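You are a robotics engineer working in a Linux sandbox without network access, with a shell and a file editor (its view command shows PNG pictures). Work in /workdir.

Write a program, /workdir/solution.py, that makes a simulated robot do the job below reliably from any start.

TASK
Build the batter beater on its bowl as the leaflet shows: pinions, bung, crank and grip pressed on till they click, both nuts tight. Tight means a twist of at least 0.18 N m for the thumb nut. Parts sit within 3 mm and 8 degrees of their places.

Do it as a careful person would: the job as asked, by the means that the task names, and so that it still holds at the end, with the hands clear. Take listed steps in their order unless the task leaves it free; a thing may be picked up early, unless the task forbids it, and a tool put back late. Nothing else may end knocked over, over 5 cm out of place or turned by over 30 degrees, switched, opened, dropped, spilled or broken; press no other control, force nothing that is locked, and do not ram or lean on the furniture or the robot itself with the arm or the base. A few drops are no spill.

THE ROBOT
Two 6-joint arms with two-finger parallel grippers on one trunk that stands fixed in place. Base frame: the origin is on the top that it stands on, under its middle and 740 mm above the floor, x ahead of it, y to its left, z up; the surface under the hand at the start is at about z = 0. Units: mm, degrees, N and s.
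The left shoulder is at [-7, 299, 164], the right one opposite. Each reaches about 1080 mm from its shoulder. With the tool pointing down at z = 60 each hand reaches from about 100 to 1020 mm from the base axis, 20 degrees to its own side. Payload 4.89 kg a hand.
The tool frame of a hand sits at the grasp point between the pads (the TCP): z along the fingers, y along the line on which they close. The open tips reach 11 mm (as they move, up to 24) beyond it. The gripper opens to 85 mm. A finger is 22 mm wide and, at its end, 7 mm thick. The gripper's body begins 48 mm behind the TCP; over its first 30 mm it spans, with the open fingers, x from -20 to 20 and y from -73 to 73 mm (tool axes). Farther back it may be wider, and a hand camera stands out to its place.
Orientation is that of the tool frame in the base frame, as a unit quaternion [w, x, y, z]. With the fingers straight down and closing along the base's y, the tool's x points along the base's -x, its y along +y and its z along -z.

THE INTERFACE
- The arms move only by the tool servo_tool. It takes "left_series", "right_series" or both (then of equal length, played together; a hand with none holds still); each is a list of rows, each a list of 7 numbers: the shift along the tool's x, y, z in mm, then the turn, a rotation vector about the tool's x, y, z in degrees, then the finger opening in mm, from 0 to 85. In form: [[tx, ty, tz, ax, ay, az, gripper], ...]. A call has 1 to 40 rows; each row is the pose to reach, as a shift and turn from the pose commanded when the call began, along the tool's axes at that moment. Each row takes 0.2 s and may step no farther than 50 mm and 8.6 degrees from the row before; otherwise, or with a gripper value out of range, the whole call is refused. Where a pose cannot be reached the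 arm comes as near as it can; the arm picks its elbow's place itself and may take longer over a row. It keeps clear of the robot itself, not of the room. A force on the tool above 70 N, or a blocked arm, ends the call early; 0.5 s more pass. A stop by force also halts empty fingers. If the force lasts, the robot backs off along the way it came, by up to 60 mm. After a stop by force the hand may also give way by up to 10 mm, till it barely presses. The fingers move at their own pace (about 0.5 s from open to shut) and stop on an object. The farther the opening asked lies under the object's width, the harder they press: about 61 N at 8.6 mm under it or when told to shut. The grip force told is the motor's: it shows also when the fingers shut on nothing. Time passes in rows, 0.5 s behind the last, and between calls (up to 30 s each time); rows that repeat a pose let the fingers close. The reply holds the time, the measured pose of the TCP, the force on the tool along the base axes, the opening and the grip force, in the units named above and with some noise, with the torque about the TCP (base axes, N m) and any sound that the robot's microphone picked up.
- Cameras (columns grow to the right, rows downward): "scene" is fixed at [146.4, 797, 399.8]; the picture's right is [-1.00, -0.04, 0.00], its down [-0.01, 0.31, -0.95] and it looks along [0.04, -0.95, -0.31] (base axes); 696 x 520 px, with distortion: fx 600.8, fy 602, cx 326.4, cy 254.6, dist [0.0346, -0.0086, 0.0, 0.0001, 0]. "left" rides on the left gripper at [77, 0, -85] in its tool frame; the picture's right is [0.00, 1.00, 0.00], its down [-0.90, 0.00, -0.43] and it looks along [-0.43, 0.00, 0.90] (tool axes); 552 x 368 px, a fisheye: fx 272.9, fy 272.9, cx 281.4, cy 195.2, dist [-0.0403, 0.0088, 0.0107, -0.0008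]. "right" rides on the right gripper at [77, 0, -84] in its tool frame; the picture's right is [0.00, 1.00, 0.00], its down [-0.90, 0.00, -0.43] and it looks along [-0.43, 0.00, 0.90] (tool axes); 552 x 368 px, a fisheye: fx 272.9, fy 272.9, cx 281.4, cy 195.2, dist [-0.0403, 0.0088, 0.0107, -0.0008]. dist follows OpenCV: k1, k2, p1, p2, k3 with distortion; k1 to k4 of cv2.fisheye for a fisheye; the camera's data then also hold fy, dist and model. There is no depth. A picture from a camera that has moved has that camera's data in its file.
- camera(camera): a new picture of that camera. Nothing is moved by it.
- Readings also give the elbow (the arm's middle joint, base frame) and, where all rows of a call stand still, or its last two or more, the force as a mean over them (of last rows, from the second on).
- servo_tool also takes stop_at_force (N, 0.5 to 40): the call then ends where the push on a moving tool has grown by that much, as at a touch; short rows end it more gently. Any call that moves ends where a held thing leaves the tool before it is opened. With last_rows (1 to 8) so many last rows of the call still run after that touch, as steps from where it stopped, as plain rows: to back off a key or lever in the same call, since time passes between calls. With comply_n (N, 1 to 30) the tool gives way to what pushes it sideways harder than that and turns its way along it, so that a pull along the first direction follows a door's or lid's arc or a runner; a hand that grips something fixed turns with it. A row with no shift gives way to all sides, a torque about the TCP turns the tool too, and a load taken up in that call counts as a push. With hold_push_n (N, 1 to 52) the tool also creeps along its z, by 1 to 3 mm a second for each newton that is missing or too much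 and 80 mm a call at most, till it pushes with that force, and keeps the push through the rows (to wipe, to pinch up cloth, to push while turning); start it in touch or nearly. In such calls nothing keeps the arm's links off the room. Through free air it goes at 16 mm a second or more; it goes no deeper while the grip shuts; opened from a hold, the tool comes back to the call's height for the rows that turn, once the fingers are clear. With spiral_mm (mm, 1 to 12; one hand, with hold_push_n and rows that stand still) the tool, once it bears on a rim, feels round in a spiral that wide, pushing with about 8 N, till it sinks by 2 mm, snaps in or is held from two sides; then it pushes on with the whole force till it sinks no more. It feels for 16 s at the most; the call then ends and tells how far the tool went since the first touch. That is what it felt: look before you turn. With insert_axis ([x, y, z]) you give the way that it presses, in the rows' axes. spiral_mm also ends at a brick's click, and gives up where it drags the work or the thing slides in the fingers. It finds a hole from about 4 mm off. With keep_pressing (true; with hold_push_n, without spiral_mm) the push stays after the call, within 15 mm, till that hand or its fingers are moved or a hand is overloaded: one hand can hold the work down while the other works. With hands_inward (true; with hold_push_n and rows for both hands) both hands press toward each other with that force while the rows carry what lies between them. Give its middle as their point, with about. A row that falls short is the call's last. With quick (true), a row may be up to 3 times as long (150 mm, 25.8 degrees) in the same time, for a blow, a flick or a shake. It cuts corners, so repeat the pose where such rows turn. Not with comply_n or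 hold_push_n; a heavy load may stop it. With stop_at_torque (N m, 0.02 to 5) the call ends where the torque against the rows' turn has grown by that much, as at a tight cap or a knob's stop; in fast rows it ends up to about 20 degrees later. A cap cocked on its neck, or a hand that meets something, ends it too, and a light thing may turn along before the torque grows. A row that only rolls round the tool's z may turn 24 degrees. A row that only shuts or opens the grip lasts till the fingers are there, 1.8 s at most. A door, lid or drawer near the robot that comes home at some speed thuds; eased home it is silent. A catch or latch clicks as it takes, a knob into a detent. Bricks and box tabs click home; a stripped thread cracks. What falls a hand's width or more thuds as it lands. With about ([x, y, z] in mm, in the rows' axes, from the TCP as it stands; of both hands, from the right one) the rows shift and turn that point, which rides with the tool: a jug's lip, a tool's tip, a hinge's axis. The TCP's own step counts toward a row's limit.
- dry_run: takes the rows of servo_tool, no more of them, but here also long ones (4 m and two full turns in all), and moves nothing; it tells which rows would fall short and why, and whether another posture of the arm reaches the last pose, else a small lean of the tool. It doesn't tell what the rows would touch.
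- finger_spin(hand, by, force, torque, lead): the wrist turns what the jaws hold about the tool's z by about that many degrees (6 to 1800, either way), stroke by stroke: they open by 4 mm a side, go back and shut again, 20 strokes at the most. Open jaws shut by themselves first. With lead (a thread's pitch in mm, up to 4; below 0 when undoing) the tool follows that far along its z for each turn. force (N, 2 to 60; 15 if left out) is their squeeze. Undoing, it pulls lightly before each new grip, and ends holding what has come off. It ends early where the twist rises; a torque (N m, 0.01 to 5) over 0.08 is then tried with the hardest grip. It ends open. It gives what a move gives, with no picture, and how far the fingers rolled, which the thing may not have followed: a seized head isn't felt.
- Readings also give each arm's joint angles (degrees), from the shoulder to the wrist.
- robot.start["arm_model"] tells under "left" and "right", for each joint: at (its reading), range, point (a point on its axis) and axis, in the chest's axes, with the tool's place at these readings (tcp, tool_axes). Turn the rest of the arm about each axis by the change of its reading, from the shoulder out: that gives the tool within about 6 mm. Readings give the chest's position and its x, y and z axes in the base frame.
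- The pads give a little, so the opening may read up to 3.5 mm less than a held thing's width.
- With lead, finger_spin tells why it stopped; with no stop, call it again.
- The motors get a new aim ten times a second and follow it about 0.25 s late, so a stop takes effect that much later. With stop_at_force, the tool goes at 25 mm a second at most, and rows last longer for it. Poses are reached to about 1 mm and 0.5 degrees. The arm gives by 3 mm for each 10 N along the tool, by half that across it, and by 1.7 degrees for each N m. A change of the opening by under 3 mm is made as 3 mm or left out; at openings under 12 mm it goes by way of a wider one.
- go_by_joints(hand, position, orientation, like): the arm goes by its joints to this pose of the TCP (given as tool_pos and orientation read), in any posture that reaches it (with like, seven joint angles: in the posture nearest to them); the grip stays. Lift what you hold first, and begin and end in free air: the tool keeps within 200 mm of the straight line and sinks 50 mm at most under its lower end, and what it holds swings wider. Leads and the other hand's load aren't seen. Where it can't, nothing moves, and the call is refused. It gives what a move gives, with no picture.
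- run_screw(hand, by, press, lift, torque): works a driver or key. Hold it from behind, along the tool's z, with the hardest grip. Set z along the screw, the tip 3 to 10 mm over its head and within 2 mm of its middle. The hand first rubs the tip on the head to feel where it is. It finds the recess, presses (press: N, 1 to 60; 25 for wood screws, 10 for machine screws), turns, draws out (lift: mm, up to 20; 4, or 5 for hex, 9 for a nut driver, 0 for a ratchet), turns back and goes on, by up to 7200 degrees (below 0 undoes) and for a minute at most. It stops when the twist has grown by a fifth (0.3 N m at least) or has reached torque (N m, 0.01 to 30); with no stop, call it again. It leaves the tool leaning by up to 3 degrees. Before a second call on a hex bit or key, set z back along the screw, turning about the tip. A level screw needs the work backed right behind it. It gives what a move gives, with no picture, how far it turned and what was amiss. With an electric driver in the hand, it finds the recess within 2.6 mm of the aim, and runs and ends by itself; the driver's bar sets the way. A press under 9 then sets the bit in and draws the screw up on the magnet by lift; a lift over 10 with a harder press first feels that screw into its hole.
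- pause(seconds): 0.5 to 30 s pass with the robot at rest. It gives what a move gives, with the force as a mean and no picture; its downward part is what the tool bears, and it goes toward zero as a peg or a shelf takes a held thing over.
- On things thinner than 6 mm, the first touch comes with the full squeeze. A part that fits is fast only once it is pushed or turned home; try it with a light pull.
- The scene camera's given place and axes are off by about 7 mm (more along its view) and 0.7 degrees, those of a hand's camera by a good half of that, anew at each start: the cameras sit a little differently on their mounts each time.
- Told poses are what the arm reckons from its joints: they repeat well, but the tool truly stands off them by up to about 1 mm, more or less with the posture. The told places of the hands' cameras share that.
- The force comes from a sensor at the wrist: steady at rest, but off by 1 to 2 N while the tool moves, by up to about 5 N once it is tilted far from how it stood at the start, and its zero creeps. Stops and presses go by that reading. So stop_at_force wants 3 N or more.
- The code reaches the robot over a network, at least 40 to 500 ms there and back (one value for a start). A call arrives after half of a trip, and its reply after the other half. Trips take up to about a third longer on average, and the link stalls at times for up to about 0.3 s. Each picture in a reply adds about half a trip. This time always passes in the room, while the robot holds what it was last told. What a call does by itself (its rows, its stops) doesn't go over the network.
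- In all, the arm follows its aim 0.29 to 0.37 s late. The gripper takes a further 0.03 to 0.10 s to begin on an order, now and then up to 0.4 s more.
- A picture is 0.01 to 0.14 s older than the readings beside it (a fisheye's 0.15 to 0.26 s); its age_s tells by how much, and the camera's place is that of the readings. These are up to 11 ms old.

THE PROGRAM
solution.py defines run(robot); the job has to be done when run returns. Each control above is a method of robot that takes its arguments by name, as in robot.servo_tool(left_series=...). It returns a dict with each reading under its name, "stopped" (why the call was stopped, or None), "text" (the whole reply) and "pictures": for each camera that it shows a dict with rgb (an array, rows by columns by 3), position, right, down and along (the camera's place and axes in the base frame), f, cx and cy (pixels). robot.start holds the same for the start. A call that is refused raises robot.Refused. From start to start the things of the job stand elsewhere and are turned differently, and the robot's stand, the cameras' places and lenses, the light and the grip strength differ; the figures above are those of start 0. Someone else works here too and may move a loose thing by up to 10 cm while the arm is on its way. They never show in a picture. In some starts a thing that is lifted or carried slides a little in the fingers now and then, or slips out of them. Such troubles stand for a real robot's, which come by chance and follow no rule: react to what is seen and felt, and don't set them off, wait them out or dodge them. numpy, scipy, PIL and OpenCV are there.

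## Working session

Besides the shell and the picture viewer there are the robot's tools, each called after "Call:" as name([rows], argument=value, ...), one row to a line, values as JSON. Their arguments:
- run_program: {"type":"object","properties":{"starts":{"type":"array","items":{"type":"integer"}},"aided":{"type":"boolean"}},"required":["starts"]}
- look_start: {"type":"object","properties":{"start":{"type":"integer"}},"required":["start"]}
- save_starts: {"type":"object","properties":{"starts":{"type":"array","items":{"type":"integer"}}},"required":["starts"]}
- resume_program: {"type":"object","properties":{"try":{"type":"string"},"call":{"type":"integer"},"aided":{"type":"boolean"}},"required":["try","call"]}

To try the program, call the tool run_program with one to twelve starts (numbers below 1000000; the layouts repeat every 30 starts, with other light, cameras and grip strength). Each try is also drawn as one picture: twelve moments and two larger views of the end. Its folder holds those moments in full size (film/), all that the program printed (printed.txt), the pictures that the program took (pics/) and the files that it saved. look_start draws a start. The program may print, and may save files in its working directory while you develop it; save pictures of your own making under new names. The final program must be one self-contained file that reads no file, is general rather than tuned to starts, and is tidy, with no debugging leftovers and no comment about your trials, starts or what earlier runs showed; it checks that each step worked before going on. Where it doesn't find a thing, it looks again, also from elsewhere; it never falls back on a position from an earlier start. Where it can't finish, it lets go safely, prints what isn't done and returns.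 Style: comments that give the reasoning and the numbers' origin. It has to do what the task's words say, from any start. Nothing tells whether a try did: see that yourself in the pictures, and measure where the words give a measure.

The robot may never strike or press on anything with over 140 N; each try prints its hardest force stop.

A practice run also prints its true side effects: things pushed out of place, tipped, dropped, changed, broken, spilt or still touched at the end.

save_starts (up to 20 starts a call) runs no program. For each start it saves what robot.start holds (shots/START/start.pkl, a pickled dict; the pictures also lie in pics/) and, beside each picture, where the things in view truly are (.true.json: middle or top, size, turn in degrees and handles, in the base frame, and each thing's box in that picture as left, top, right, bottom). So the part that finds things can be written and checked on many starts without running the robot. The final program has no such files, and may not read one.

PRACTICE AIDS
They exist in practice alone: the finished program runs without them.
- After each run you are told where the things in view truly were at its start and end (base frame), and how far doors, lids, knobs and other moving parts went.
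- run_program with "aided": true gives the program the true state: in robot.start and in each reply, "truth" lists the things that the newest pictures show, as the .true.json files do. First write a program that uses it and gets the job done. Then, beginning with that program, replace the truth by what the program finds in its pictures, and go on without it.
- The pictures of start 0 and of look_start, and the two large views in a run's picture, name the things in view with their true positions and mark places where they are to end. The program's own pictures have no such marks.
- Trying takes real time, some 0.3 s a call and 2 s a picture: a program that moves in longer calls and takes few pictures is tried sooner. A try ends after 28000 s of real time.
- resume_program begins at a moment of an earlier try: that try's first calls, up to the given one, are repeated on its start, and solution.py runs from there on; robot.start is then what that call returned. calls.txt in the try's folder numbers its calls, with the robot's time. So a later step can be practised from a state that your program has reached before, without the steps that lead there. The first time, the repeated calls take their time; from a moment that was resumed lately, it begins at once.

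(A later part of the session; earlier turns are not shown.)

```bash
cd /workdir && cat sol/task.py | head -420
```

```text
# ---------------------------------------------------------------- the leaflet

@dataclass
class Step:
    """Putting one part on. Places and heights are in the frame of the work: the bowl's, from step 4 the deck's."""
    shape: Shape
    place: tuple
    entry: float  # height of the part's origin at which it begins to go on
    seat: float  # and at which it sits
    width: float  # of the part where the jaws take it
    tips: float  # height of the fingertips over its origin
    yaw: float = -90.0  # of the hand, chosen so that the fingers pass what is on the deck by then
    peg: Shape = None  # what it goes on, if that has play and so has to be looked for
    click: tuple = None  # to press it home: finger opening, shift away from the deck's middle, height of its top face


DECK_HEIGHT = 93.5  # the 88 mm bowl and the deck's plate
WHISK_TIP, GEAR_SHAFT, GRIP_PIN = (Shape('peg', [], lines=[(circle(0, 0, r), z)], cores=[(0, 0, r, z - 1, z)], colour=METAL, least=0.2)
                                   for r, z in ((2.9, 18.8), (4.75, 64.7), (2.8, 76.3)))  # top faces only: the flanks mirror

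ON_BOWL = [*(Step(WHISK, xy, 20, 4.5, 12.8, 67, 90) for xy in SOCKETS),
           Step(DECK, (0, 0), 125.5, DECK_HEIGHT, 12.1, 2, 180)]
ON_DECK = [*(Step(BUSH, xy, 19, -5.5, 19, 7.5, peg=WHISK_TIP) for xy in SOCKETS),
           Step(BUNG, FILLER, 0, -7, 23.5, 9, click=(0, 0, 17)),
           Step(WASHER, (0, 0), 21, 0, 21, 1.5, -125),
           Step(GEAR, (0, 0), 21, 8.7, 12.1, 20),
           *(Step(PINION, xy, 19, 8.5, 28, 2, peg=WHISK_TIP, click=(12, 3, 10.2)) for xy in SOCKETS),
           *(Step(POST, xy, 44.5, 0, 15.3, 10, -180) for xy in STUDS),
           Step(BRIDGE, (0, 0), 64.7, 27, 26, 1.5, -180),
           *(Step(NUT, xy, 44.5, 41.5, 25.2, 3) for xy in STUDS),
           Step(CRANK, (0, 0), 64.7, 52.5, 19.2, 2, peg=GEAR_SHAFT, click=(12, 0, 14)),
           Step(GRIP, CRANK_PIN, 76.3, 61, 23.6, 14, peg=GRIP_PIN, click=(0, 0, 33.3))]


# ---------------------------------------------------------------- the hands

class Setback(Exception):
    """This attempt at a step failed; another may work."""


class Slipped(Setback):
    """The part has left the jaws."""


def raised(pose, by):
    return rigid(z=by) @ pose


def upright(pose, z):
    return rigid(*pose[:2, 3], z, yaw_of(pose))


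def clearance(tool, gap, things):
    """Least level distance from the things to a hand that comes straight down to this pose."""
    tip = tip_reach(gap)
    corners = [(11, gap / 2, tip), (11, gap / 2 + 9, tip), (11, gap / 2 + 16, tip - 20), (11, gap / 2 + 32, tip - 40),
               (20, 45, -48), (20, 73, -48)]  # finger, knuckle, linkage, body
    points = [(k * x, side * y, z) for x, y, z in corners for k in (-1, 0, 1) for side in (-1, 1)]
    points = apply(tool, points + [(x, y, -65) for x in (50, 75, 100) for y in (-20, 0, 20)])  # the camera
    least = np.inf
    for shape, pose in things:
        local = apply(np.linalg.inv(pose), points)[:, None]
        gaps = np.linalg.norm(local[..., :2] - shape.solids[:, :2], axis=2) - shape.solids[:, 2]
        least = min(least, np.where(local[..., 2] < shape.solids[:, 4] + 2, gaps, np.inf).min())
    return least


class Hand(Arm):
    """An arm with its camera and with what it holds."""

    def __init__(self, robot, hand):
        super().__init__(robot, hand)
        self.side = 1 if hand == 'left' else -1
        self.yaw = -90.0 * self.side  # the middle of the yaws at which this wrist works over the kit
        self.mount = np.eye(4)
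        self.load = None  # the Step of the part in the jaws
        self.held = self.taken = self.source = None  # its pose in the tool frame, now and at first; where it lay

    def pose_of(self, frame):
        return tool_pose(frame, 1.5 * self.yaw)

    def loads(self):
        return [(self.load.shape, self.frame @ self.held)] if self.load else []

    def hang(self):
        """How far the lowest of fingers and load is under the TCP."""
        return max([FINGER_TIP] + [self.pose[2] - pose[2, 3] - shape.bottom for shape, pose in self.loads()])

    def look(self, *way, **options):
        # Two rows of rest, as the arm lags by 0.37 s and the picture by 0.26 s at most.
        self.move(*way, rest=2, **options)
        return View(self.robot.camera(camera=self.hand)['pictures'][self.hand], self.mount, self.frame, self.gap)

    def move(self, *way, **options):
        went = super().move(*way, **options)
        if self.load and self.gap < self.load.width - 5:
            name, self.load = self.load.shape.name, None
            raise Slipped(f'the {name} slipped out')
        return went

    def ease(self):
        """Take the push off, so that the arm doesn't spring forward when the jaws open."""
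        if self.force[2] > 3:
            self.to_height(self.pose[2] + 0.3)

    def let_go(self):
        self.ease()
        self.load = None
        self.move(opening=self.gap + 8)

    def parking_way(self):
        """From over the bowl to behind the own shoulder, where the other arm can reach across."""
        return [[x, y * self.side, z, self.yaw, 0, 0] for x, y, z in ((170, 110, 480), (100, 120, 620), (-20, 170, 680), (-130, 240, 680))]


# ---------------------------------------------------------------- the job

# Where a camera is held, in turn, to look for things: over the left board, the right board, and the top between them.
LEFT_BOARD, RIGHT_BOARD, MIDDLE = (130, 215), (130, -215), (190, 0)
BOWL_ROOM = 163.0  # x of the bowl from which the deck and the hand clear the camera mast, whose bracket ends at x = 73
WHOLE_BOWL = round_part('bowl', [(73, 0, DECK_HEIGHT)])


class Job:
    def __init__(self, robot):
        self.left, self.right = Hand(robot, 'left'), Hand(robot, 'right')
        self.base, self.work = BOWL, None  # what parts are put on, and its pose
        self.built = []  # (shape, pose in the frame of the work)
        self.loose, self.survey_views = [], []  # (shape, pose) as last seen, and the pictures they were seen in
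        self.to_do = ON_BOWL + ON_DECK

    # ---- getting about

    def top(self):
        """The height of the tallest thing: at first the whisks on their board."""
        tops = [self.work[2, 3] + pose[2, 3] + shape.top for shape, pose in self.built]
        return max(tops + [BOARD + WHISK.top if self.base is BOWL else DECK_HEIGHT + DECK.top])

    def route(self, hand, goal):
        """Waypoints up, across 25 mm over everything, and down to the goal."""
        high = max(self.top() + 25 + hand.hang(), goal[2])
        up = [[*hand.aim[:2], high]] if hand.aim[2] < high - 1 else []
        return up + [[*goal[:2], high, *goal[3:]]] + [goal] * int(goal[2] < high - 1)

    def look_at(self, hand, xy, z, yaw=None, **options):
        """A picture with the camera, which sits 77 mm beside the TCP, nearly over xy."""
        yaw = hand.yaw if yaw is None else yaw
        return hand.look(*self.route(hand, [*(np.add(xy, 50 * heading(yaw))), z, yaw, 0, 0]), **options)

    # ---- finding things

    def calibrate(self, hand, deck):
        """Find how the camera sits, from pictures of the deck with the hand turned four ways."""
        views = [self.look_at(hand, deck[:2, 3], deck[2, 3] + height, hand.yaw * turn, opening=60)
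                 for turn, height in ((1, 125), (1.5, 150), (2, 100), (2.35, 125))]
        deck = fit(DECK, deck, views, (5, 5, 0, 0, 0, 5), 12, mount_slack=(4, 4, 6, 0.6, 0.6, 0.6))
        if min(likeness(DECK, deck, [view]) for view in views) < DECK.least:
            hand.mount[:] = np.eye(4)
            return None
        return deck

    def prepare_camera(self, hand, height, sights):
        for xy in sights * 2:
            view = self.look_at(hand, xy, height + 210, opening=60)
            for _, deck in find(DECK, [view], [height], around(rigid(*xy), 160), count=2)[:1]:
                deck = self.calibrate(hand, deck)
                if deck is not None:
                    return deck
        raise Trouble('the deck was not found')

    def survey(self, hand, xy):
        """Look for the parts that are still to go on, round xy and from three places."""
        self.survey_views = [self.look_at(hand, np.add(xy, offset), 215, opening=60) for offset in ((55, 15), (0, -40), (-45, 15))]
        kinds = {step.shape for step in self.to_do if (step in ON_BOWL) == (self.base is BOWL)}
        seen = [(score, shape, pose) for shape in kinds
                for score, pose in find(shape, self.survey_views, (BOARD, 0), around(rigid(*xy), 190))]
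        # Where two finds overlap, the likelier one stands; the grip is wood on wood and looks a little like anything.
        self.loose = []
        for _, shape, pose in sorted(seen, key=lambda item: (item[1] is GRIP, -item[0])):
            room = sum(step.shape is shape for step in self.to_do) - sum(kind is shape for kind, _ in self.loose)
            if room and all(apart(pose, other) > 15 for _, other in self.loose) and apart(pose, self.work) > 70:
                self.loose.append((shape, pose))

    def locate(self, hand, shape):
        """Where such a part was last seen; if nowhere, the boards and the top are searched."""
        boards = [LEFT_BOARD, RIGHT_BOARD] if shape in (WHISK, DECK, BRIDGE) else [RIGHT_BOARD, LEFT_BOARD]
        for xy in [None, boards[0], MIDDLE, np.add(boards[0], (40, 0))]:
            if xy is not None:
                self.survey(hand, xy)
            for kind, pose in self.loose:
                if kind is shape:
                    return pose
        raise Trouble(f'no {shape.name} was found')

    def model(self):
        return joined(DECK, self.built) if self.base is DECK else BOWL

    def parts_on(self):
        return [(shape, self.work @ pose) for shape, pose in self.built]

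    def refit_work(self, hand, view, pose):
        """Take the pose of the work from this picture, if it shows it near the given one."""
        model, others = self.model(), hand.loads()
        pose = fit(model, upright(pose, DECK_HEIGHT * (self.base is DECK)), [view], (3, 3, 0.3, 0, 0, 1), 5, others)
        pose = max((pose @ rigid(yaw=yaw) for yaw in np.arange(-15, 16, 1.5)), key=lambda p: likeness(model, p, [view], others))
        pose = fit(model, pose, [view], (1, 1, 0.5, 0.1, 0.1, 1), 2.5, others)
        if likeness(model, pose, [view], others) < model.least:
            return False
        # The bowl looks the same when turned half round; it keeps the yaw that is nearer to the last.
        yaw = 0 if self.work is None else yaw_of(self.work)
        self.work = pose @ rigid(yaw=180 * (self.base is BOWL and abs(wrap(yaw_of(pose) - yaw)) > 90))
        return True

    def find_work(self, hand):
        """Search for the bowl, with what is on it, from high over the middle and then from either side."""
        model, height = self.model(), DECK_HEIGHT * (self.base is DECK) + self.model().bottom
        for offset in ((0, 0), (0, 70), (0, -70), (70, 0)):
            xy = np.add(MIDDLE, offset)
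            view = self.look_at(hand, xy, self.top() + 70 + hand.hang())
            for _, pose in find(model, [view], [height], around(rigid(*xy), 150), hand.loads(), 2):
                if self.refit_work(hand, view, pose):
                    return
        raise Trouble('the bowl was not found')

    def see_work(self, hand, view):
        """Bring the pose of the work up to date. False if it has moved, so that the hand isn't where it should be."""
        before = self.work
        if not self.refit_work(hand, view, before):
            self.find_work(hand)
            return False
        return apart(before, self.work) < 4 and abs(wrap(yaw_of(before) - yaw_of(self.work))) < 4

    def peg_offset(self, hand, view, peg, place):
        """How far from its place the peg stands, in the frame of the work."""
        pose = self.work @ rigid(*place, DECK_HEIGHT * (self.base is BOWL))
        seen = find(peg, [view], [pose[2, 3] + peg.bottom], around(pose, 6), hand.loads(), 4)
        return (np.linalg.inv(pose) @ seen[0][1])[:2, 3] if seen else np.zeros(2)

    # ---- taking a part

    def grasp_frame(self, step, pose, yaw, pitch):
        """The tool frame that has the fingertips round the part, at the allowed yaw that is nearest to the given one."""
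        if step.shape.period:
            yaw += wrap(yaw_of(pose) + step.yaw - yaw, step.shape.period)
        return tool_frame([*pose[:2, 3], pose[2, 3] + step.tips, yaw, pitch, 0]) @ rigid(z=-FINGER_TIP)

    def choose_grasp(self, hand, step, pose):
        """(yaw, pitch) that the arm reaches and that clears the neighbours; upright, unless the other arm's foot is in the way."""
        things = [(shape, place) for shape, place in self.loose if place is not pose]
        things += [(WHOLE_BOWL, upright(self.work, 0)), (self.model(), self.work), *self.parts_on()]
        options = []
        for pitch in (0, 5, -5, 10, -10):
            for turn in (1, 1.5, 2, 0.65, 2.35):
                frame = self.grasp_frame(step, pose, hand.yaw * turn, pitch)
                options.append((min(clearance(frame, step.width + 16, things), 3), frame))
        for room, frame in sorted(options, key=lambda option: -option[0]):
            goal = hand.pose_of(frame)
            if room > -2 and hand.reaches(*self.route(hand, goal)):
                return goal[3], goal[4]
        raise Setback(f'the {step.shape.name} could not be reached')

    def take(self, hand, step):
        shape = step.shape
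        pose = self.locate(hand, shape)
        yaw, pitch = self.choose_grasp(hand, step, pose)
        self.loose = [item for item in self.loose if item[1] is not pose]

        def goal(over):
            return hand.pose_of(raised(self.grasp_frame(step, pose, yaw, pitch), over))

        turns_by = 3 * bool(shape.period)
        views = [hand.look(*self.route(hand, goal(70)), opening=step.width + 16)]
        seen = find(shape, views, [pose[2, 3] + shape.bottom], around(pose, 5), count=3)
        if not seen:
            self.loose = []
            raise Setback(f'the {shape.name} was no longer there')
        pose = seen[0][1]
        if not (hand.move(goal(55), goal(30), step=25, stop_at_force=6) and hand.move(goal(0), step=5, stop_at_force=5)):
            self.loose = []
            raise Setback(f'the fingers met something on their way to the {shape.name}')
        # Seen from two heights, the part's height comes out as well, and so its place along the fingers' width.
        views.append(hand.look())
        pose = fit(shape, pose, views, (1, 1, 1, 0.2, 0.2, turns_by), 3.5)
        if likeness(shape, pose, views[1:]) < 0.6 * shape.least:
            self.loose = []
            raise Setback(f'the {shape.name} was not between the fingers')
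        if np.linalg.norm(goal(0)[:3] - hand.pose[:3]) > 0.8:
            hand.move(goal(0))
        hand.move(opening=0)
        if abs(hand.gap - step.width) > 3:
            hand.move(opening=step.width + 16)
            self.loose = []
            raise Setback(f'the jaws shut to {hand.gap:.1f} mm on the {shape.name}')
        # Of the part's like turns, the one is kept that puts the hand at step.yaw over the work.
        extra = hand.pose[3] - step.yaw - yaw_of(pose)
        pose = pose @ rigid(yaw=extra - (wrap(extra, shape.period) if shape.period else 0))
        hand.load, hand.source, hand.taken = step, pose, np.linalg.inv(hand.frame) @ pose
        hand.taken[1, 3] = 0  # the jaws centre it
        hand.held = hand.taken
        hand.to_height(hand.aim[2] + 25, step=10)

    def refit_load(self, hand, view):
        """Bring the pose of the part in the jaws up to date. It may have slid down; that it has also swung between
        the pads is believed only on good evidence, since a small part's tilt hardly shows."""
        shape, start = hand.load.shape, view.tool @ hand.taken
        pads = rigid(*apply(view.tool, [0, 0, FINGER_TIP - 4]), hand.pose[3])
        turn = 1.5 * bool(shape.period)

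        def best(poses, slack):
            pose = max(poses, key=lambda p: likeness(shape, p, [view]))
            return fit(shape, pose, [view], slack, about=pads)

        slid = best([raised(start, -slide) for slide in range(-2, 15)], (0, 0.3, 1, 0, 0, turn))
        swung = best([pads @ twist([0, 0, -slide, 0, swing, 0]) @ np.linalg.inv(pads) @ start
                      for slide in range(0, 12, 2) for swing in range(-12, 13, 2)], (1, 0.3, 1, 0.5, 2, turn))
        pose = swung if likeness(shape, swung, [view]) > likeness(shape, slid, [view]) + 0.12 else slid
        hand.held = np.linalg.inv(view.tool) @ pose

    # ---- putting it on

    def tool_for(self, hand, place, z):
        """The hand's pose that has its part at this place and height on the work."""
        return hand.pose_of(self.work @ raised(place, z) @ np.linalg.inv(hand.held))

    def height_of_load(self, hand):
        return (np.linalg.inv(self.work) @ hand.frame @ hand.held)[2, 3]

    def mesh_yaw(self, hand, view):
        """The pinion's yaw that meshes with the drive gear as it stands: 18 teeth against 10."""
        pose = self.work @ next(pose for shape, pose in self.built if shape is GEAR)
        pose = max((pose @ rigid(yaw=yaw) for yaw in range(-10, 10, 2)), key=lambda p: likeness(GEAR, p, [view], hand.loads()))
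        pose = fit(GEAR, pose, [view], (0.3, 0.3, 0.3, 0, 0, 2), others=hand.loads())
        return -1.8 * wrap(yaw_of(pose) - yaw_of(self.work), GEAR.period)

    def approach(self, hand, step):
        """Bring the part to 4 mm over its entry. Gives its place, and its place for entering."""
        place = rigid(*step.place)
        for _ in range(4):
            over = self.tool_for(hand, place, self.top() + 25 - step.shape.bottom - self.work[2, 3])
            view = hand.look(*self.route(hand, over))
            self.refit_load(hand, view)
            if not self.see_work(hand, view):
                continue
            place = rigid(*step.place, 0, self.mesh_yaw(hand, view) if step.shape is PINION else 0)
            entry = rigid(*self.peg_offset(hand, view, step.peg, step.place)) @ place if step.peg else place
            hand.move(self.tool_for(hand, entry, step.entry + 16), step=25)
            hand.move(self.tool_for(hand, entry, step.entry + 5), step=5, stop_at_force=5)
            view = hand.look()
            self.refit_load(hand, view)
            if self.see_work(hand, view):
                return (place if step.shape is BUSH else entry), entry
        raise Setback('the work did not stand still')

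    def approach_with_deck(self, hand, step, tips):
        """The deck hides the bowl from above, so the bowl is checked from the side, on the way there."""
        before = self.work
        aside = self.tool_for(hand, rigid(), self.top() + 40) + [0, 170, 0, 0, 0, 0]
        view = hand.look(*self.route(hand, aside))
        self.refit_load(hand, view)
        if not self.see_work(hand, view):
            self.put_back(hand)
            raise Setback('the bowl has moved')
        self.work, entry = before, rigid(*tips)
        self.refit_load(hand, hand.look(*self.route(hand, self.tool_for(hand, entry, step.entry + 15))))
        return rigid(), entry

    def line_up(self, hand, place, z):
        """Hold the part over its place. What the arm's rounding leaves is made up by leaning the tool a degree or so."""
        hand.move(self.tool_for(hand, place, z), step=5, stop_at_force=5)
        part = hand.frame @ hand.held
        miss = (self.work @ raised(place, z) - part)[:2, 3]
        if np.linalg.norm(miss) > 0.3:
            x, y = np.clip(np.degrees(miss / hand.hang()), -1.2, 1.2)
            leant = twist([0, 0, 0, y, -x, 0]) @ tool_frame(hand.aim)
            hand.move([*hand.aim[:3], *hand.pose_of(leant)[3:]])

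    def lower(self, hand, place, height, end, margin):
        """Lower the part from height till it is within margin of end. Where it lands on a rim it is lifted and set
        down a little aside, in a sunflower's pattern: rubbing it about would drag the light bowl along."""
        shape, middle, tries = hand.load.shape, np.zeros(2), 0
        while tries < 16:
            aside = 0.42 * math.sqrt(tries)  # no point is more than 0.5 mm from a try, and the fits have that much play
            offset = middle + aside * heading(137.5 * tries)
            turn = (-1) ** tries * math.degrees(aside / shape.radius) * bool(shape.period)
            self.line_up(hand, rigid(*offset) @ place @ rigid(yaw=turn), height + 2)
            hand.to_height(hand.aim[2] - (self.height_of_load(hand) - end + margin), step=2, stop_at_force=4)
            before, height, tries = height, self.height_of_load(hand), tries + 1
            if height < end + margin:
                return True
            if height < before - 4:  # past one rim and onto the next
                middle, tries = offset, 1
        return False

    def insert(self, hand, step, place, entry):
        """Where the peg leans, the part first catches its tip and then leads it upright."""
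        height = step.entry + 1
        if entry is not place and self.lower(hand, entry, height, step.entry - 5, 2):
            height = self.height_of_load(hand) - 2
        if not self.lower(hand, place, height, step.seat, min(3, 0.6 * (step.entry - step.seat))):
            raise Setback(f'the {step.shape.name} did not go on')

    def put_back(self, hand):
        """Set the part down where it was taken."""
        place, bottom = np.linalg.inv(self.work) @ hand.source, hand.source[2, 3] - self.work[2, 3]
        place = raised(place, -place[2, 3])
        hand.move(*self.route(hand, self.tool_for(hand, place, bottom + 25)))
        self.lower(hand, place, bottom + 20, bottom, 3)
        hand.let_go()
        hand.to_height(hand.aim[2] + 60, step=15)

    def check_seat(self, hand, step, place):
        """Draw back and see the part on its seat. Gives its pose in the frame of the work."""
        shape, seat = step.shape, raised(place, step.seat)
        high = max(self.top(), self.work[2, 3] + step.seat + shape.top) + 25 + FINGER_TIP
        hand.move([*hand.aim[:2], hand.aim[2] + 15], step=8)
        yaw = hand.aim[3]
        view = hand.look([*hand.aim[:2], high], [*(hand.aim[:2] + 25 * heading(yaw)), high + 10, yaw, 0, 0])
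        if shape is DECK:
```

```bash
cd /workdir && cat sol/task.py | tail -n +421
```

```text
            self.base, self.built, seat = DECK, [], np.eye(4)
            self.see_work(hand, view)
            return seat
        self.built.append((shape, seat))
        self.see_work(hand, view)
        others = self.parts_on()[:-1]
        lean = 3 * (shape is WHISK)
        pose = fit(shape, self.work @ seat, [view], (0.5, 0.5, 1.5, lean, lean, 3 * bool(shape.period)), 5 if lean else 3.5, others)
        if likeness(shape, pose, [view], others) < 0.6 * shape.least:
            self.built.pop()
            raise Setback(f'the {shape.name} was not seen on its seat')
        return np.linalg.inv(self.work) @ pose

    def press(self, hand, step, place):
        """Press the part home with the fingertips; in the jaws it would slide before it clicks."""
        opening, outward, top = step.click
        xy = place[:2, 3] * (1 + outward / max(np.linalg.norm(place[:2, 3]), 1))
        x, y, z = apply(self.work, [*xy, step.seat + top + FINGER_TIP])
        hand.move(*self.route(hand, [x, y, z + 12, yaw_of(self.work) + step.yaw, 0, 0]), opening=opening, step=25)
        hand.move([x, y, z + 8])
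        hand.move([x, y, z - 3], step=2, stop_at_force=4)
        for force in (15, 25, 35, 45, 52):  # push fits take 5 to 45 N
            hand.move(rest=4, hold_push_n=force)
            if 'snap' in hand.sounds:
                break
        hand.to_height(hand.pose[2] + 5, step=10)

    def tighten(self, hand, step, place):
        """Run the nut down in strokes of the wrist and tighten it, pressing the work down so that it doesn't turn along."""
        x, y, z = apply(self.work, [*place[:2, 3], step.seat + step.tips + FINGER_TIP])
        first, last, opening = -55, -222, step.width + 8  # the wrist's free range over the deck
        hand.move(*self.route(hand, [x, y, z + 25, first, 0, 0]), opening=opening)
        hand.move([x, y, z], step=5, stop_at_force=5)
        for stroke in range(18):
            hand.move(opening=0)
            if abs(hand.gap - step.width) > 3:
                raise Trouble('the thumb nut was not between the jaws')
            # Lightly at first, so that the thread takes; the nut has sat down when the twist rises.
            hand.move([*hand.aim[:3], last], turn=20, hold_push_n=6 if stroke < 2 else 14, stop_at_torque=0.1)
            seated = bool(hand.stopped)
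            z = hand.pose[2]
            hand.move([x, y, z + 0.3, hand.aim[3], 0, 0])
            hand.move(opening=opening)
            hand.move([*hand.aim[:3], first], turn=20)
            hand.move([x, y, z + 0.3, first, 0, 0])
            if seated:
                break
        hand.move(opening=0)
        hand.move(rest=4, hold_push_n=26)
        for _ in range(15):
            # The twist grows by about 0.01 N m a degree; 0.26 leaves 0.18 with the reading's scatter of 0.03 to spare.
            hand.move([*hand.aim[:3], hand.aim[3] - 3], turn=1.5, rest=2, hold_push_n=26)
            if hand.moment[2] > 0.26:
                break
        twist_reached = hand.moment[2]
        hand.let_go()
        if twist_reached < 0.21:
            raise Trouble('a thumb nut did not come tight')

    def make_room(self, hand):
        """Draw the bowl forward, away from the mast, with the shut fingers on the inside of its front wall."""
        for _ in range(3):
            self.see_work(hand, self.look_at(hand, self.work[:2, 3], 190))
            x, y = self.work[:2, 3]
            if x > BOWL_ROOM - 5:
                return
            # With their tips at z = 72 the fingers meet the wall 58.4 mm from the bowl's axis.
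            hand.move(*self.route(hand, [x + 45, y, 130, 90, 0, 0]), opening=0)
            if hand.to_height(72 + FINGER_TIP, step=5, stop_at_force=5):
                hand.move([BOWL_ROOM + 58.4, y], step=4, stop_at_force=10)
                hand.move([hand.aim[0] - 10, y], step=10)

    def fit_part(self, hand, step):
        """One step of the leaflet."""
        tips = None
        if step.shape is DECK:
            view = self.look_at(hand, self.work[:2, 3] - 50 * heading(yaw_of(self.work) + step.yaw), 190, yaw_of(self.work) + step.yaw, opening=60)
            self.see_work(hand, view)
            tips = np.mean([self.peg_offset(hand, view, WHISK_TIP, xy) for xy in SOCKETS], 0)
        if not hand.load:
            self.take(hand, step)
        hand.sounds.clear()
        place = rigid(*step.place)
        try:
            place, entry = self.approach(hand, step) if tips is None else self.approach_with_deck(hand, step, tips)
            self.insert(hand, step, place, entry)
        except Slipped:
            if apart(hand.frame, self.work @ place) > 10:
                raise
            # From just over its place it may well have dropped onto its seat.
        hand.let_go()
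        self.check_seat(hand, step, place)
        if step.click and 'snap' not in hand.sounds:
            self.press(hand, step, place)
            if 'snap' not in hand.sounds:
                raise Trouble(f'the {step.shape.name} did not click')
        if step.shape is NUT:
            self.tighten(hand, step, place)
            self.built[-1] = NUT, raised(place, 36)

    def do(self, hand, steps):
        for step in steps:
            for attempt in range(5):
                try:
                    self.fit_part(hand, step)
                    break
                except Setback as setback:
                    print(f'Trying again: {setback}.')
            else:
                raise Trouble(f'the {step.shape.name} could not be put on')
            self.to_do = self.to_do[1:]

    def build(self):
        """The right arm does what lies on the left board and the left arm the rest, since neither can fold to reach
        in front of its own shoulder."""
        left, right = self.left, self.right
        for hand in (left, right):
            hand.to_height(max(360, hand.aim[2]))
        left.move([330, 150, 380, -45, 0, 0], [260, 180, 400, -60], *left.parking_way())
        right.move([330, -400, 380, 20, 0, 0], [260, -180, 340, 60], [200, 0, 260, 90])
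        self.prepare_camera(right, BOARD, [(90, 215), (150, 290), (150, 140)])
        self.find_work(right)
        self.make_room(right)
        self.do(right, ON_BOWL)
        right.move(*self.route(right, [170, -60, 260, 90, 0, 0]), *right.parking_way())
        left.move(*left.parking_way()[-2::-1], [200, 0, 320])
        self.work = self.prepare_camera(left, DECK_HEIGHT + DECK.bottom, [self.work[:2, 3], MIDDLE])
        self.loose = []
        self.do(left, ON_DECK)
        self.look_at(left, self.work[:2, 3], 300, opening=60)


def run(robot):
    job = Job(robot)
    try:
        job.build()
    except (Trouble, robot.Refused) as trouble:
        for hand in (job.left, job.right):
            if hand.load:
                job.put_back(hand)
        print(f'Stopped: {trouble}. Not done:', ', '.join(step.shape.name for step in job.to_do))
    else:
        print('The batter beater is built.')
```

```bash
cd /workdir && cat sol/shapes.py sol/vision.py
```

```text
# ---------------------------------------------------------------- shapes of the parts

def circle(x, y, r):
    a = np.linspace(0, 2 * np.pi, int(np.clip(4 * r, 16, 120)), endpoint=False)
    return np.stack([x + r * np.cos(a), y + r * np.sin(a)], 1), np.stack([-np.sin(a), np.cos(a)], 1)


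def strokes(pairs, spacing=1.5):
    """Points and directions along straight lines, given by their ends."""
    points, directions = [], []
    for a, b in np.asarray(pairs, float):
        length = np.linalg.norm(b - a)
        count = max(1, round(length / spacing))
        points += [a + (b - a) * (i + 0.5) / count for i in range(count)]
        directions += [(b - a) / length] * count
    return np.array(points), np.array(directions)


def teeth(count, first, root, tip, root_width, tip_width):
    """Outline of a gear whose teeth taper straight from root to tip; one points at the angle `first`."""
    corners = np.array([[root, -root_width / 2], [tip, -tip_width / 2], [tip, tip_width / 2], [root, root_width / 2]])
    ring = np.vstack([corners @ rigid(yaw=first + 360 * i / count)[:2, :2].T for i in range(count)])
    return strokes(list(zip(ring, np.roll(ring, -1, 0))))


@dataclass(eq=False)
class Shape:
    """A rigid thing in its own frame: upright drums and bores (x, y, radius, bottom, top), and other level edges."""
    name: str
    drums: list
    bores: list = field(default_factory=list)
    lines: list = field(default_factory=list)  # ((points, directions), height)
    cores: list = field(default_factory=list)  # drums that fill the other outlines: they hide, but show no edge
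    period: float = 0.0  # degrees after which it looks the same again; 0 if it is round
    faces: tuple = ()  # heights of the level edges by which it is searched for; its top, if none are given
    colour: tuple = ((-180, 180), (0, 1), (0, 1))  # ranges of hue (degrees), saturation and brightness
    least: float = 0.5  # likeness from which it counts as seen

    def __post_init__(self):
        rims = [(circle(x, y, r), z) for x, y, r, *ends in self.drums + self.bores for z in ends] + self.lines
        self.points = np.vstack([np.c_[p, np.full(len(p), z)] for (p, _), z in rims])
        self.directions = np.vstack([np.c_[d, np.zeros(len(d))] for (_, d), _ in rims])
        self.solids = np.array(self.drums + self.cores, float)
        self.bottom, self.top = self.solids[:, 3].min(), max(self.solids[:, 4].max(), self.points[:, 2].max())
        self.radius = float(np.hypot(self.points[:, 0], self.points[:, 1]).max())
        self.faces = self.faces or (self.top,)

    def edges(self, eye):
        """Points and directions of the edges that show from `eye`, with the flanks of the drums."""
        points, directions = [self.points], [self.directions]
        for x, y, r, low, high in self.drums:
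            away = math.hypot(eye[0] - x, eye[1] - y)
            heights = np.arange(low + 1.5, high - 1, 2.0)
            if away > 2 * r and len(heights):
                toward, aside = math.atan2(eye[1] - y, eye[0] - x), math.acos(r / away)
                for a in (toward - aside, toward + aside):
                    points.append(np.c_[np.tile([x + r * math.cos(a), y + r * math.sin(a)], (len(heights), 1)), heights])
                    directions.append(np.tile([0, 0, 1.0], (len(heights), 1)))
        points, directions = np.vstack(points), np.vstack(directions)
        shown = ~self.hides(points, eye, -0.15)
        return points[shown], directions[shown]

    def hides(self, points, eye, margin):
        """Which of the points lie behind this shape, grown by margin, for the eye (all in its frame)."""
        ray = (eye - points)[:, None]
        rise = np.where(np.abs(ray[..., 2]) < 1e-6, 1e-6, ray[..., 2])
        ends = [np.clip((z - points[:, 2:]) / rise, 0, 1) for z in (self.solids[:, 3] + 0.02, self.solids[:, 4] - 0.02)]
        first, last = np.minimum(*ends), np.maximum(*ends)
        start, level = points[:, None, :2], ray[..., :2]
        nearest = np.clip(((self.solids[:, :2] - start) * level).sum(2) / ((level ** 2).sum(2) + 1e-9), first, last)
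        distance = np.linalg.norm(start + nearest[..., None] * level - self.solids[:, :2], axis=2)
        hidden = (last > first) & (distance < self.solids[:, 2] + margin)
        for x, y, r, low, high in self.bores:
            through = (self.solids[:, 4] > low) & (self.solids[:, 3] < high)
            for t in (first, last):
                through = through & (np.linalg.norm(start + t[..., None] * level - [x, y], axis=2) < r - margin)
            hidden &= ~through
        return hidden.any(1)


def round_part(name, steps, bore=None, **more):
    """A turned part from its (radius, bottom, top) steps."""
    bores = [(0, 0, bore, min(s[1] for s in steps), max(s[2] for s in steps))] if bore else []
    return Shape(name, [(0, 0, *step) for step in steps], bores, **more)


def joined(base, parts):
    """One shape from base and the (shape, pose) parts on it. Teeth only hide, since a gear may have turned."""
    drums, bores, lines, cores = list(base.drums), list(base.bores), list(base.lines), list(base.cores)
    for shape, pose in parts:
        for own, new in ((shape.drums, drums), (shape.bores, bores), (shape.cores, cores)):
            new += [(*apply(pose, [x, y, 0])[:2], r, low + pose[2, 3], high + pose[2, 3]) for x, y, r, low, high in own]
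        if shape in (GEAR, PINION):
            cores.append((*pose[:2, 3], np.abs(shape.points[:, :2]).max(), pose[2, 3], pose[2, 3] + shape.faces[0]))
        else:
            turn = pose[:2, :2].T
            lines += [((points @ turn + pose[:2, 3], directions @ turn), z + pose[2, 3]) for (points, directions), z in shape.lines]
    return replace(base, drums=drums, bores=bores, lines=lines, cores=cores)


# Wide enough for a colour cast, the hand's shadow and some glare; they only tell apart parts of like outline.
TEAL, YELLOW = ((140, 215), (0.15, 1), (0, 1)), ((32, 70), (0.3, 1), (0, 1))
RED, ORANGE, BROWN = ((-30, 12), (0.2, 1), (0, 1)), ((12, 34), (0.45, 1), (0, 1)), ((12, 36), (0.25, 1), (0, 1))
METAL, BLACK = ((-180, 180), (0, 0.4), (0.2, 1)), ((-180, 180), (0, 0.45), (0, 0.65))
SOCKETS, STUDS, FILLER, CRANK_PIN = [(0, 34), (0, -34)], [(46, 0), (-46, 0)], (-40, -33), (0, -48.3)
BOARD = 10.0  # top of the two boards that the kit lies on
HALF_CIRCLES = [(p[k], d[k]) for x in (46, -46) for p, d in [circle(x, 0, 13)] for k in [np.abs(p[:, 0]) > 46]]

# Sizes in mm, measured on the parts. Each frame is turned as the leaflet's view from above shows the part; its
# origin is under the part's axis, but the deck's is on its top face.
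BOWL = Shape('bowl', [(x, y, 7.5, 6, 20) for x, y in SOCKETS], [(x, y, 3.3, 6, 20) for x, y in SOCKETS],
             lines=[(circle(0, 0, 70.5), 88), (circle(0, 0, 67.6), 88)], cores=[(0, 0, 1, 0, 6)], period=180, faces=(88,))
WHISK = round_part('whisk', [(6.4, 66, 80), (3.9, 80, 97.5), (2.9, 97.5, 107.8)], lines=[(circle(0, 0, 4.3), 19)],
                   cores=[(0, 0, 2.5, 0, 18)], faces=(19, 66, 80, 97.5, 107.8), colour=BLACK, least=0.4)
DECK = Shape('deck', [(0, 0, 73, -5.3, 0), (0, 0, 6, 0, 21)] + [(x, y, 3, 0, 43) for x, y in STUDS],
             lines=[(circle(x, y, 8), 0) for x, y in SOCKETS] + [(circle(*FILLER, 9), 0)],
             cores=[(0, 0, 1, -13.3, -5.3)], period=360, faces=(0,), colour=TEAL)
BUSH = round_part('bush', [(7, 0, 5.7), (9.8, 5.7, 14.1)], 4.8, colour=YELLOW)
BUNG = round_part('bung', [(8.3, 0, 7.6), (11.9, 7.6, 17)], colour=ORANGE)
WASHER = round_part('washer', [(10.8, 0, 9.2)], 6.7, colour=METAL)
GEAR = Shape('drive gear', [(0, 0, 10, 10, 16.5), (0, 0, 6, 16.5, 43), (0, 0, 4.75, 43, 56)],
             lines=[(teeth(18, 90, 18.8, 24, 4.2, 1.6), 10)], cores=[(0, 0, 21, 0, 10)], period=20, faces=(10,),
             colour=METAL, least=0.33)
PINION = Shape('pinion', [], [(0, 0, 3.25, 0, 10.2)], lines=[(teeth(10, 0, 9.25, 13.6, 2.1, 1), 10.2)],
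               cores=[(0, 0, 11, 0, 10.2)], period=36, colour=YELLOW, least=0.3)
POST = round_part('post', [(7.9, 0, 27.3)], 3.6, colour=BLACK)
BRIDGE = Shape('bridge', [], [(x, y, 3.3, 0, 9) for x, y in STUDS] + [(0, 0, 6.2, 0, 9)],
               lines=[(line, z) for z in (0, 9) for line in HALF_CIRCLES + [strokes([[(-46, y), (46, y)] for y in (13, -13)])]],
               cores=[(x, 0, 13, 0, 9) for x in np.linspace(-46, 46, 24)], period=180, colour=TEAL)
NUT = round_part('thumb nut', [(8, 0, 5), (12.65, 5, 14)], 3.3, colour=RED)
CRANK = Shape('crank', [(0, 0, 9.8, 0, 14), (*CRANK_PIN, 9, 0, 9), (*CRANK_PIN, 2.8, 9, 23.8)], [(0, 0, 4.8, 0, 14)],
              lines=[(strokes([[(x, -9), (x, -41)] for x in (6.75, -6.75)]), z) for z in (2, 9)],
              cores=[(0, y, 6.75, 2, 9) for y in np.linspace(-14, -42, 10)], period=360, faces=(9, 14), colour=BLACK)
GRIP = Shape('grip', [], lines=[(circle(0, 0, r), z) for r, z in ((10, 0), (9, 15), (11.7, 29), (7, 33.3))],
             cores=[(0, 0, *step) for step in ((9.6, 0, 5), (9, 5, 19), (9.8, 19, 23), (10.6, 23, 26), (11.2, 26, 29), (7, 29, 33.3))],
             faces=(0, 29), colour=BROWN, least=0.4)


# ---------------------------------------------------------------- seeing

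FINGER_TIP = 24.0  # how far the tips reach beyond the TCP when they are no more than 25 mm apart


def faint(colours):
    """Slope (levels per pixel) under which an edge counts for little: that of the boards' grain, 4 % of the light."""
    return 0.04 * (colours.mean(-1) + 30)


def tip_reach(gap):
    """The tips draw back on an arc as they open, to 11 mm at 85 mm."""
    return float(np.interp(gap, [25, 38, 45, 60, 85], [FINGER_TIP, 22.2, 21.2, 18.5, 11]))


class View:
    """A picture of a hand's fisheye camera. `mount` is shared by all its pictures: true pose = told pose @ mount."""

    def __init__(self, picture, mount, tool, gap):
        self.picture, self.mount, self.tool, self.gap = picture, mount, tool, gap
        self.rgb = cv2.GaussianBlur(picture['rgb'].astype(np.float32), (0, 0), 0.6)
        u, _, v = np.linalg.svd(np.stack([picture[axis] for axis in ('right', 'down', 'along')], 1))
        self.told = np.eye(4)
        self.told[:3, :3], self.told[:3, 3] = u @ v, picture['position']

    @property
    def frame(self):
        return self.told @ self.mount

    def project(self, points, frame=None):
        frame = self.frame if frame is None else frame
        x, y, z = np.moveaxis((points - frame[:3, 3]) @ frame[:3, :3], -1, 0)
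        off_axis = np.hypot(x, y)
        angle = np.arctan2(off_axis, z)
        scale = angle * np.polyval([*self.picture['dist'][::-1], 1], angle ** 2) / np.maximum(off_axis, 1e-9)
        return np.stack([self.picture['cx'] + self.picture['f'] * x * scale, self.picture['cy'] + self.picture['fy'] * y * scale], -1)

    def sample(self, pixels):
        """Colours at an array of rows by columns by (u, v)."""
        return cv2.remap(self.rgb, pixels.astype(np.float32), None, cv2.INTER_CUBIC, borderMode=cv2.BORDER_REPLICATE)

    def shows(self, points):
        """Which points are inside the picture's bright circle and not behind the gripper."""
        u, v = np.moveaxis(self.project(points), -1, 0)
        rows, columns = self.rgb.shape[:2]
        shown = (u > 4) & (u < columns - 5) & (v > 4) & (v < rows - 5)
        shown &= np.hypot(u - self.picture['cx'], v - self.picture['cy']) < 0.97 * self.picture['f']
        back = np.linalg.inv(self.tool)
        eye, local = apply(back, self.frame[:3, 3]), apply(back, points)
        for x in (11.5, 0, -11.5):  # front, middle and back of the 22 mm wide fingers
            at = eye + (local - eye) * np.clip((eye[0] - x) / np.maximum(eye[0] - local[..., :1], 1e-6), 0, 1)
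            behind_tip = tip_reach(self.gap) + 1 - at[..., 2]
            outward = np.abs(at[..., 1]) - self.gap / 2
            thick = np.interp(behind_tip, [0, 20, 21, 37, 38], [9, 9, 16, 16, 70])  # finger, knuckle, linkage
            shown &= ~((at[..., 0] < 11.6) & (behind_tip > 0) & (((outward > -1) & (outward < thick)) | (at[..., 2] < -40)))
        return shown

    def edges(self, shape, pose, others=()):
        """The shape's edges in this picture: points in its frame, their pixels and unit normals there."""
        eye = self.frame[:3, 3]
        local, directions = shape.edges(apply(np.linalg.inv(pose), eye))
        points = apply(pose, local)
        shown = self.shows(points)
        for other, place in others:
            back = np.linalg.inv(place)
            shown &= ~other.hides(apply(back, points), apply(back, eye), 0.5)
        pixels = self.project(points[shown])
        along = self.project(apply(pose, local[shown] + directions[shown])) - pixels
        along /= np.linalg.norm(along, axis=1, keepdims=True) + 1e-9
        return local[shown], pixels, along[:, ::-1] * [1, -1]

    def nearest_edges(self, pixels, normals, reach):
        """How far along each normal the best colour edge within reach (pixels) lies, and a weight for it."""
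        steps = np.arange(-reach - 1, reach + 1.01, 0.5)
        line = pixels[:, None] + steps[:, None] * normals[:, None]
        aside = (normals[:, ::-1] * [1, -1])[:, None]
        profile = sum(self.sample(line + k * aside) for k in (-0.8, 0, 0.8)) / 3
        slope, steps = np.linalg.norm(profile[:, 2:] - profile[:, :-2], axis=2), steps[1:-1]
        before, middle, after = slope[:, :-2], slope[:, 1:-1], slope[:, 2:]
        merit = ((middle >= before) & (middle >= after)) * np.sqrt(middle) * np.exp(-(steps[1:-1] / reach) ** 2)
        best = np.arange(len(pixels)), merit.argmax(1)
        between = 0.5 * (before[best] - after[best]) / np.minimum(before[best] - 2 * middle[best] + after[best], -1e-6)
        weight = (merit[best] > 0) * middle[best] ** 2 / (middle[best] ** 2 + (1.5 * faint(profile.mean(1))) ** 2)
        return steps[1:-1][best[1]] + 0.5 * np.clip(between, -1, 1), weight

    def agreement(self, pixels, normals):
        """Per edge point: near 1 where the picture has an edge that runs the same way, about 0 by chance."""
        aside = normals[:, ::-1] * [1, -1]
        a, b, c, d = np.moveaxis(self.sample(pixels[:, None] + 0.5 * np.stack([normals, -normals, aside, -aside], 1)), 1, 0)
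        across, along = ((a - b) ** 2).sum(1), ((c - d) ** 2).sum(1)
        return (across - along) / (across + along + faint((a + b) / 2) ** 2)


def likeness(shape, pose, views, others=()):
    """Mean agreement of the shape's edges with the pictures; a handful of points alone can't make it high."""
    total, count = 0.0, 10
    for view in views:
        _, pixels, normals = view.edges(shape, pose, others)
        if len(pixels):
            total, count = total + view.agreement(pixels, normals).sum(), count + len(pixels)
    return total / count


def fit(shape, pose, views, slack, reach=2.5, others=(), about=None, mount_slack=(0,) * 6):
    """The pose at which the shape's edges lie best on those in the pictures.

    slack is the error to expect in the given pose (mm along the axes of the frame `about`, by default its own, then
    degrees about them; 0 holds a value), reach the error in pixels. With mount_slack the camera's mount is fitted
    too, and changed in place.
    """
    about = pose if about is None else about
    within = np.linalg.inv(about) @ pose
    prior = np.array([*slack, *mount_slack], float)
    free = np.flatnonzero(prior)
    values, mount = np.zeros(12), views[0].mount.copy()
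    for window in [w for w in (12, 8, 5, 3.5) if w <= reach] + [min(reach, 2.5), 1.5, 1.5, 1.0]:
        found = []
        for view in views:
            local, pixels, normals = view.edges(shape, about @ twist(values[:6]) @ within, others)
            if len(pixels):
                offsets, weights = view.nearest_edges(pixels, normals, window)
                found.append((view, local, pixels + offsets[:, None] * normals, normals, weights))
        if not found:
            break

        def misses(v):
            place, change = about @ twist(v[:6]) @ within, twist(v[6:])
            return np.concatenate([((view.project(apply(place, local), view.told @ mount @ change) - seen) * normals).sum(1)
                                   for view, local, seen, normals, _ in found])

        miss = misses(values)
        slopes = np.stack([(misses(values + 0.01 * np.eye(12)[i]) - miss) / 0.01 for i in free], 1)
        strength, step = np.concatenate([item[4] for item in found]), np.zeros(len(free))
        for _ in range(5):
            # Cauchy weights shut out edges of other things; a pixel's error is taken as 0.5, as neighbours err alike.
            weight = strength / (1 + ((miss + slopes @ step) / (0.3 * window)) ** 2) / 0.5 ** 2
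            step = -np.linalg.solve(slopes.T @ (weight[:, None] * slopes) + np.diag(prior[free] ** -2),
                                    slopes.T @ (weight * miss) + values[free] / prior[free] ** 2)
        values[free] += step
        if any(mount_slack):
            views[0].mount[:] = mount @ twist(values[6:])
    return about @ twist(values[:6]) @ within


def level_edges(views, z, xs, ys):
    """The edges of the level plane at z as complex numbers of twice their angle, so that dark on light and light
    on dark add up. Only what truly lies at this height falls on the same place in pictures from different sides."""
    plane = np.stack([*np.meshgrid(xs, ys), np.full((len(ys), len(xs)), z)], -1)
    total, count = 0, 0
    for view in views:
        flat, shown = view.sample(view.project(plane)), view.shows(plane)
        dy, dx = np.gradient(flat, axis=(0, 1))
        xx, yy, xy = (dx * dx).sum(2), (dy * dy).sum(2), (dx * dy).sum(2)
        total, count = total + shown * (xx - yy + 2j * xy) / (xx + yy + faint(flat) ** 2), count + shown
    return (total / np.maximum(count, 1)).astype(np.complex64)


def turns(shape):
    """Yaws through the shape's period, so close that its farthest point moves by 3 mm (172 = 3 mm x 180 / pi)."""
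    return np.linspace(0, shape.period, max(1, round(shape.period * shape.radius / 172)), endpoint=False)


def candidates(shape, views, z, area, count):
    """Upright poses at height z within area (x0, x1, y0, y1) where the edges of the shape's faces match best."""
    pad = math.ceil(shape.radius) + 2
    xs, ys = (np.arange(math.floor(low) - pad, high + pad) for low, high in (area[:2], area[2:]))
    size = [fft.next_fast_len(len(v)) for v in (ys, xs)]
    spectra = {face: fft.fft2(level_edges(views, z + face, xs, ys), size) for face in shape.faces}
    points, directions = shape.points[:, :2] @ [1, 1j], shape.directions[:, :2] @ [1, 1j]
    best, best_yaw = np.full(size, -np.inf), np.zeros(size)
    for yaw in turns(shape):
        turn, product = np.exp(1j * math.radians(yaw)), 0
        for face, spectrum in spectra.items():
            stencil, on_face = np.zeros(size, np.complex64), shape.points[:, 2] == face
            cells = points[on_face] * turn
            np.add.at(stencil, (np.rint(cells.imag).astype(int), np.rint(cells.real).astype(int)), (1j * directions[on_face] * turn) ** 2)
            product = product + spectrum * fft.fft2(stencil).conj()
        match = fft.ifft2(product).real
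        best_yaw[match > best] = yaw
        best = np.maximum(best, match)
    best, poses = best[pad:len(ys) - pad, pad:len(xs) - pad].copy(), []
    for _ in range(count):
        row, column = np.unravel_index(best.argmax(), best.shape)
        if best[row, column] > 0:
            poses.append(rigid(xs[pad + column], ys[pad + row], z, best_yaw[pad + row, pad + column]))
        cv2.circle(best, (int(column), int(row)), 3, 0.0, -1)
    return poses


def has_colour(shape, pose, views):
    """Whether the shape's broad faces have its colour in one of the pictures (in another they may glare)."""
    broad = shape.solids[shape.solids[:, 2] > 0.7 * shape.solids[:, 2].max()]
    points = apply(pose, [(x + 0.75 * r * c, y + 0.75 * r * s, top) for x, y, r, _, top in broad
                          for c, s in map(heading, range(0, 360, 30))])
    (hue_low, hue_high), *others = shape.colour
    for view in views:
        colours = view.sample(view.project(points)[None])[0][view.shows(points)]
        if len(colours):
            hue, *rest = cv2.cvtColor(np.clip(np.median(colours, 0)[None, None] / 255, 0, 1), cv2.COLOR_RGB2HSV)[0, 0]
            if (hue - hue_low) % 360 <= hue_high - hue_low and all(low <= v <= high for v, (low, high) in zip(rest, others)):
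                return True
    return False


def find(shape, views, heights, area, others=(), count=8):
    """(likeness, pose) wherever the shape is seen upright with its bottom at one of the heights, the best first."""
    found = []
    for z in heights:
        for pose in candidates(shape, views, z - shape.bottom, area, count):
            if shape.period and shape.radius > 70:  # a rim alone doesn't tell the turn
                pose = max((pose @ rigid(yaw=yaw) for yaw in turns(shape)), key=lambda p: likeness(shape, p, views, others))
            pose = fit(shape, pose, views, (1.5, 1.5, 0, 0, 0, 3 * bool(shape.period)), 3.5, others)
            score = likeness(shape, pose, views, others)
            if score > shape.least and has_colour(shape, pose, views):
                found.append((score, pose))
    found.sort(key=lambda item: -item[0])
    return [(score, pose) for i, (score, pose) in enumerate(found) if all(apart(pose, p) > 15 for _, p in found[:i])]


def around(pose, reach):
    x, y = pose[:2, 3]
    return x - reach, x + reach, y - reach, y + reach
```

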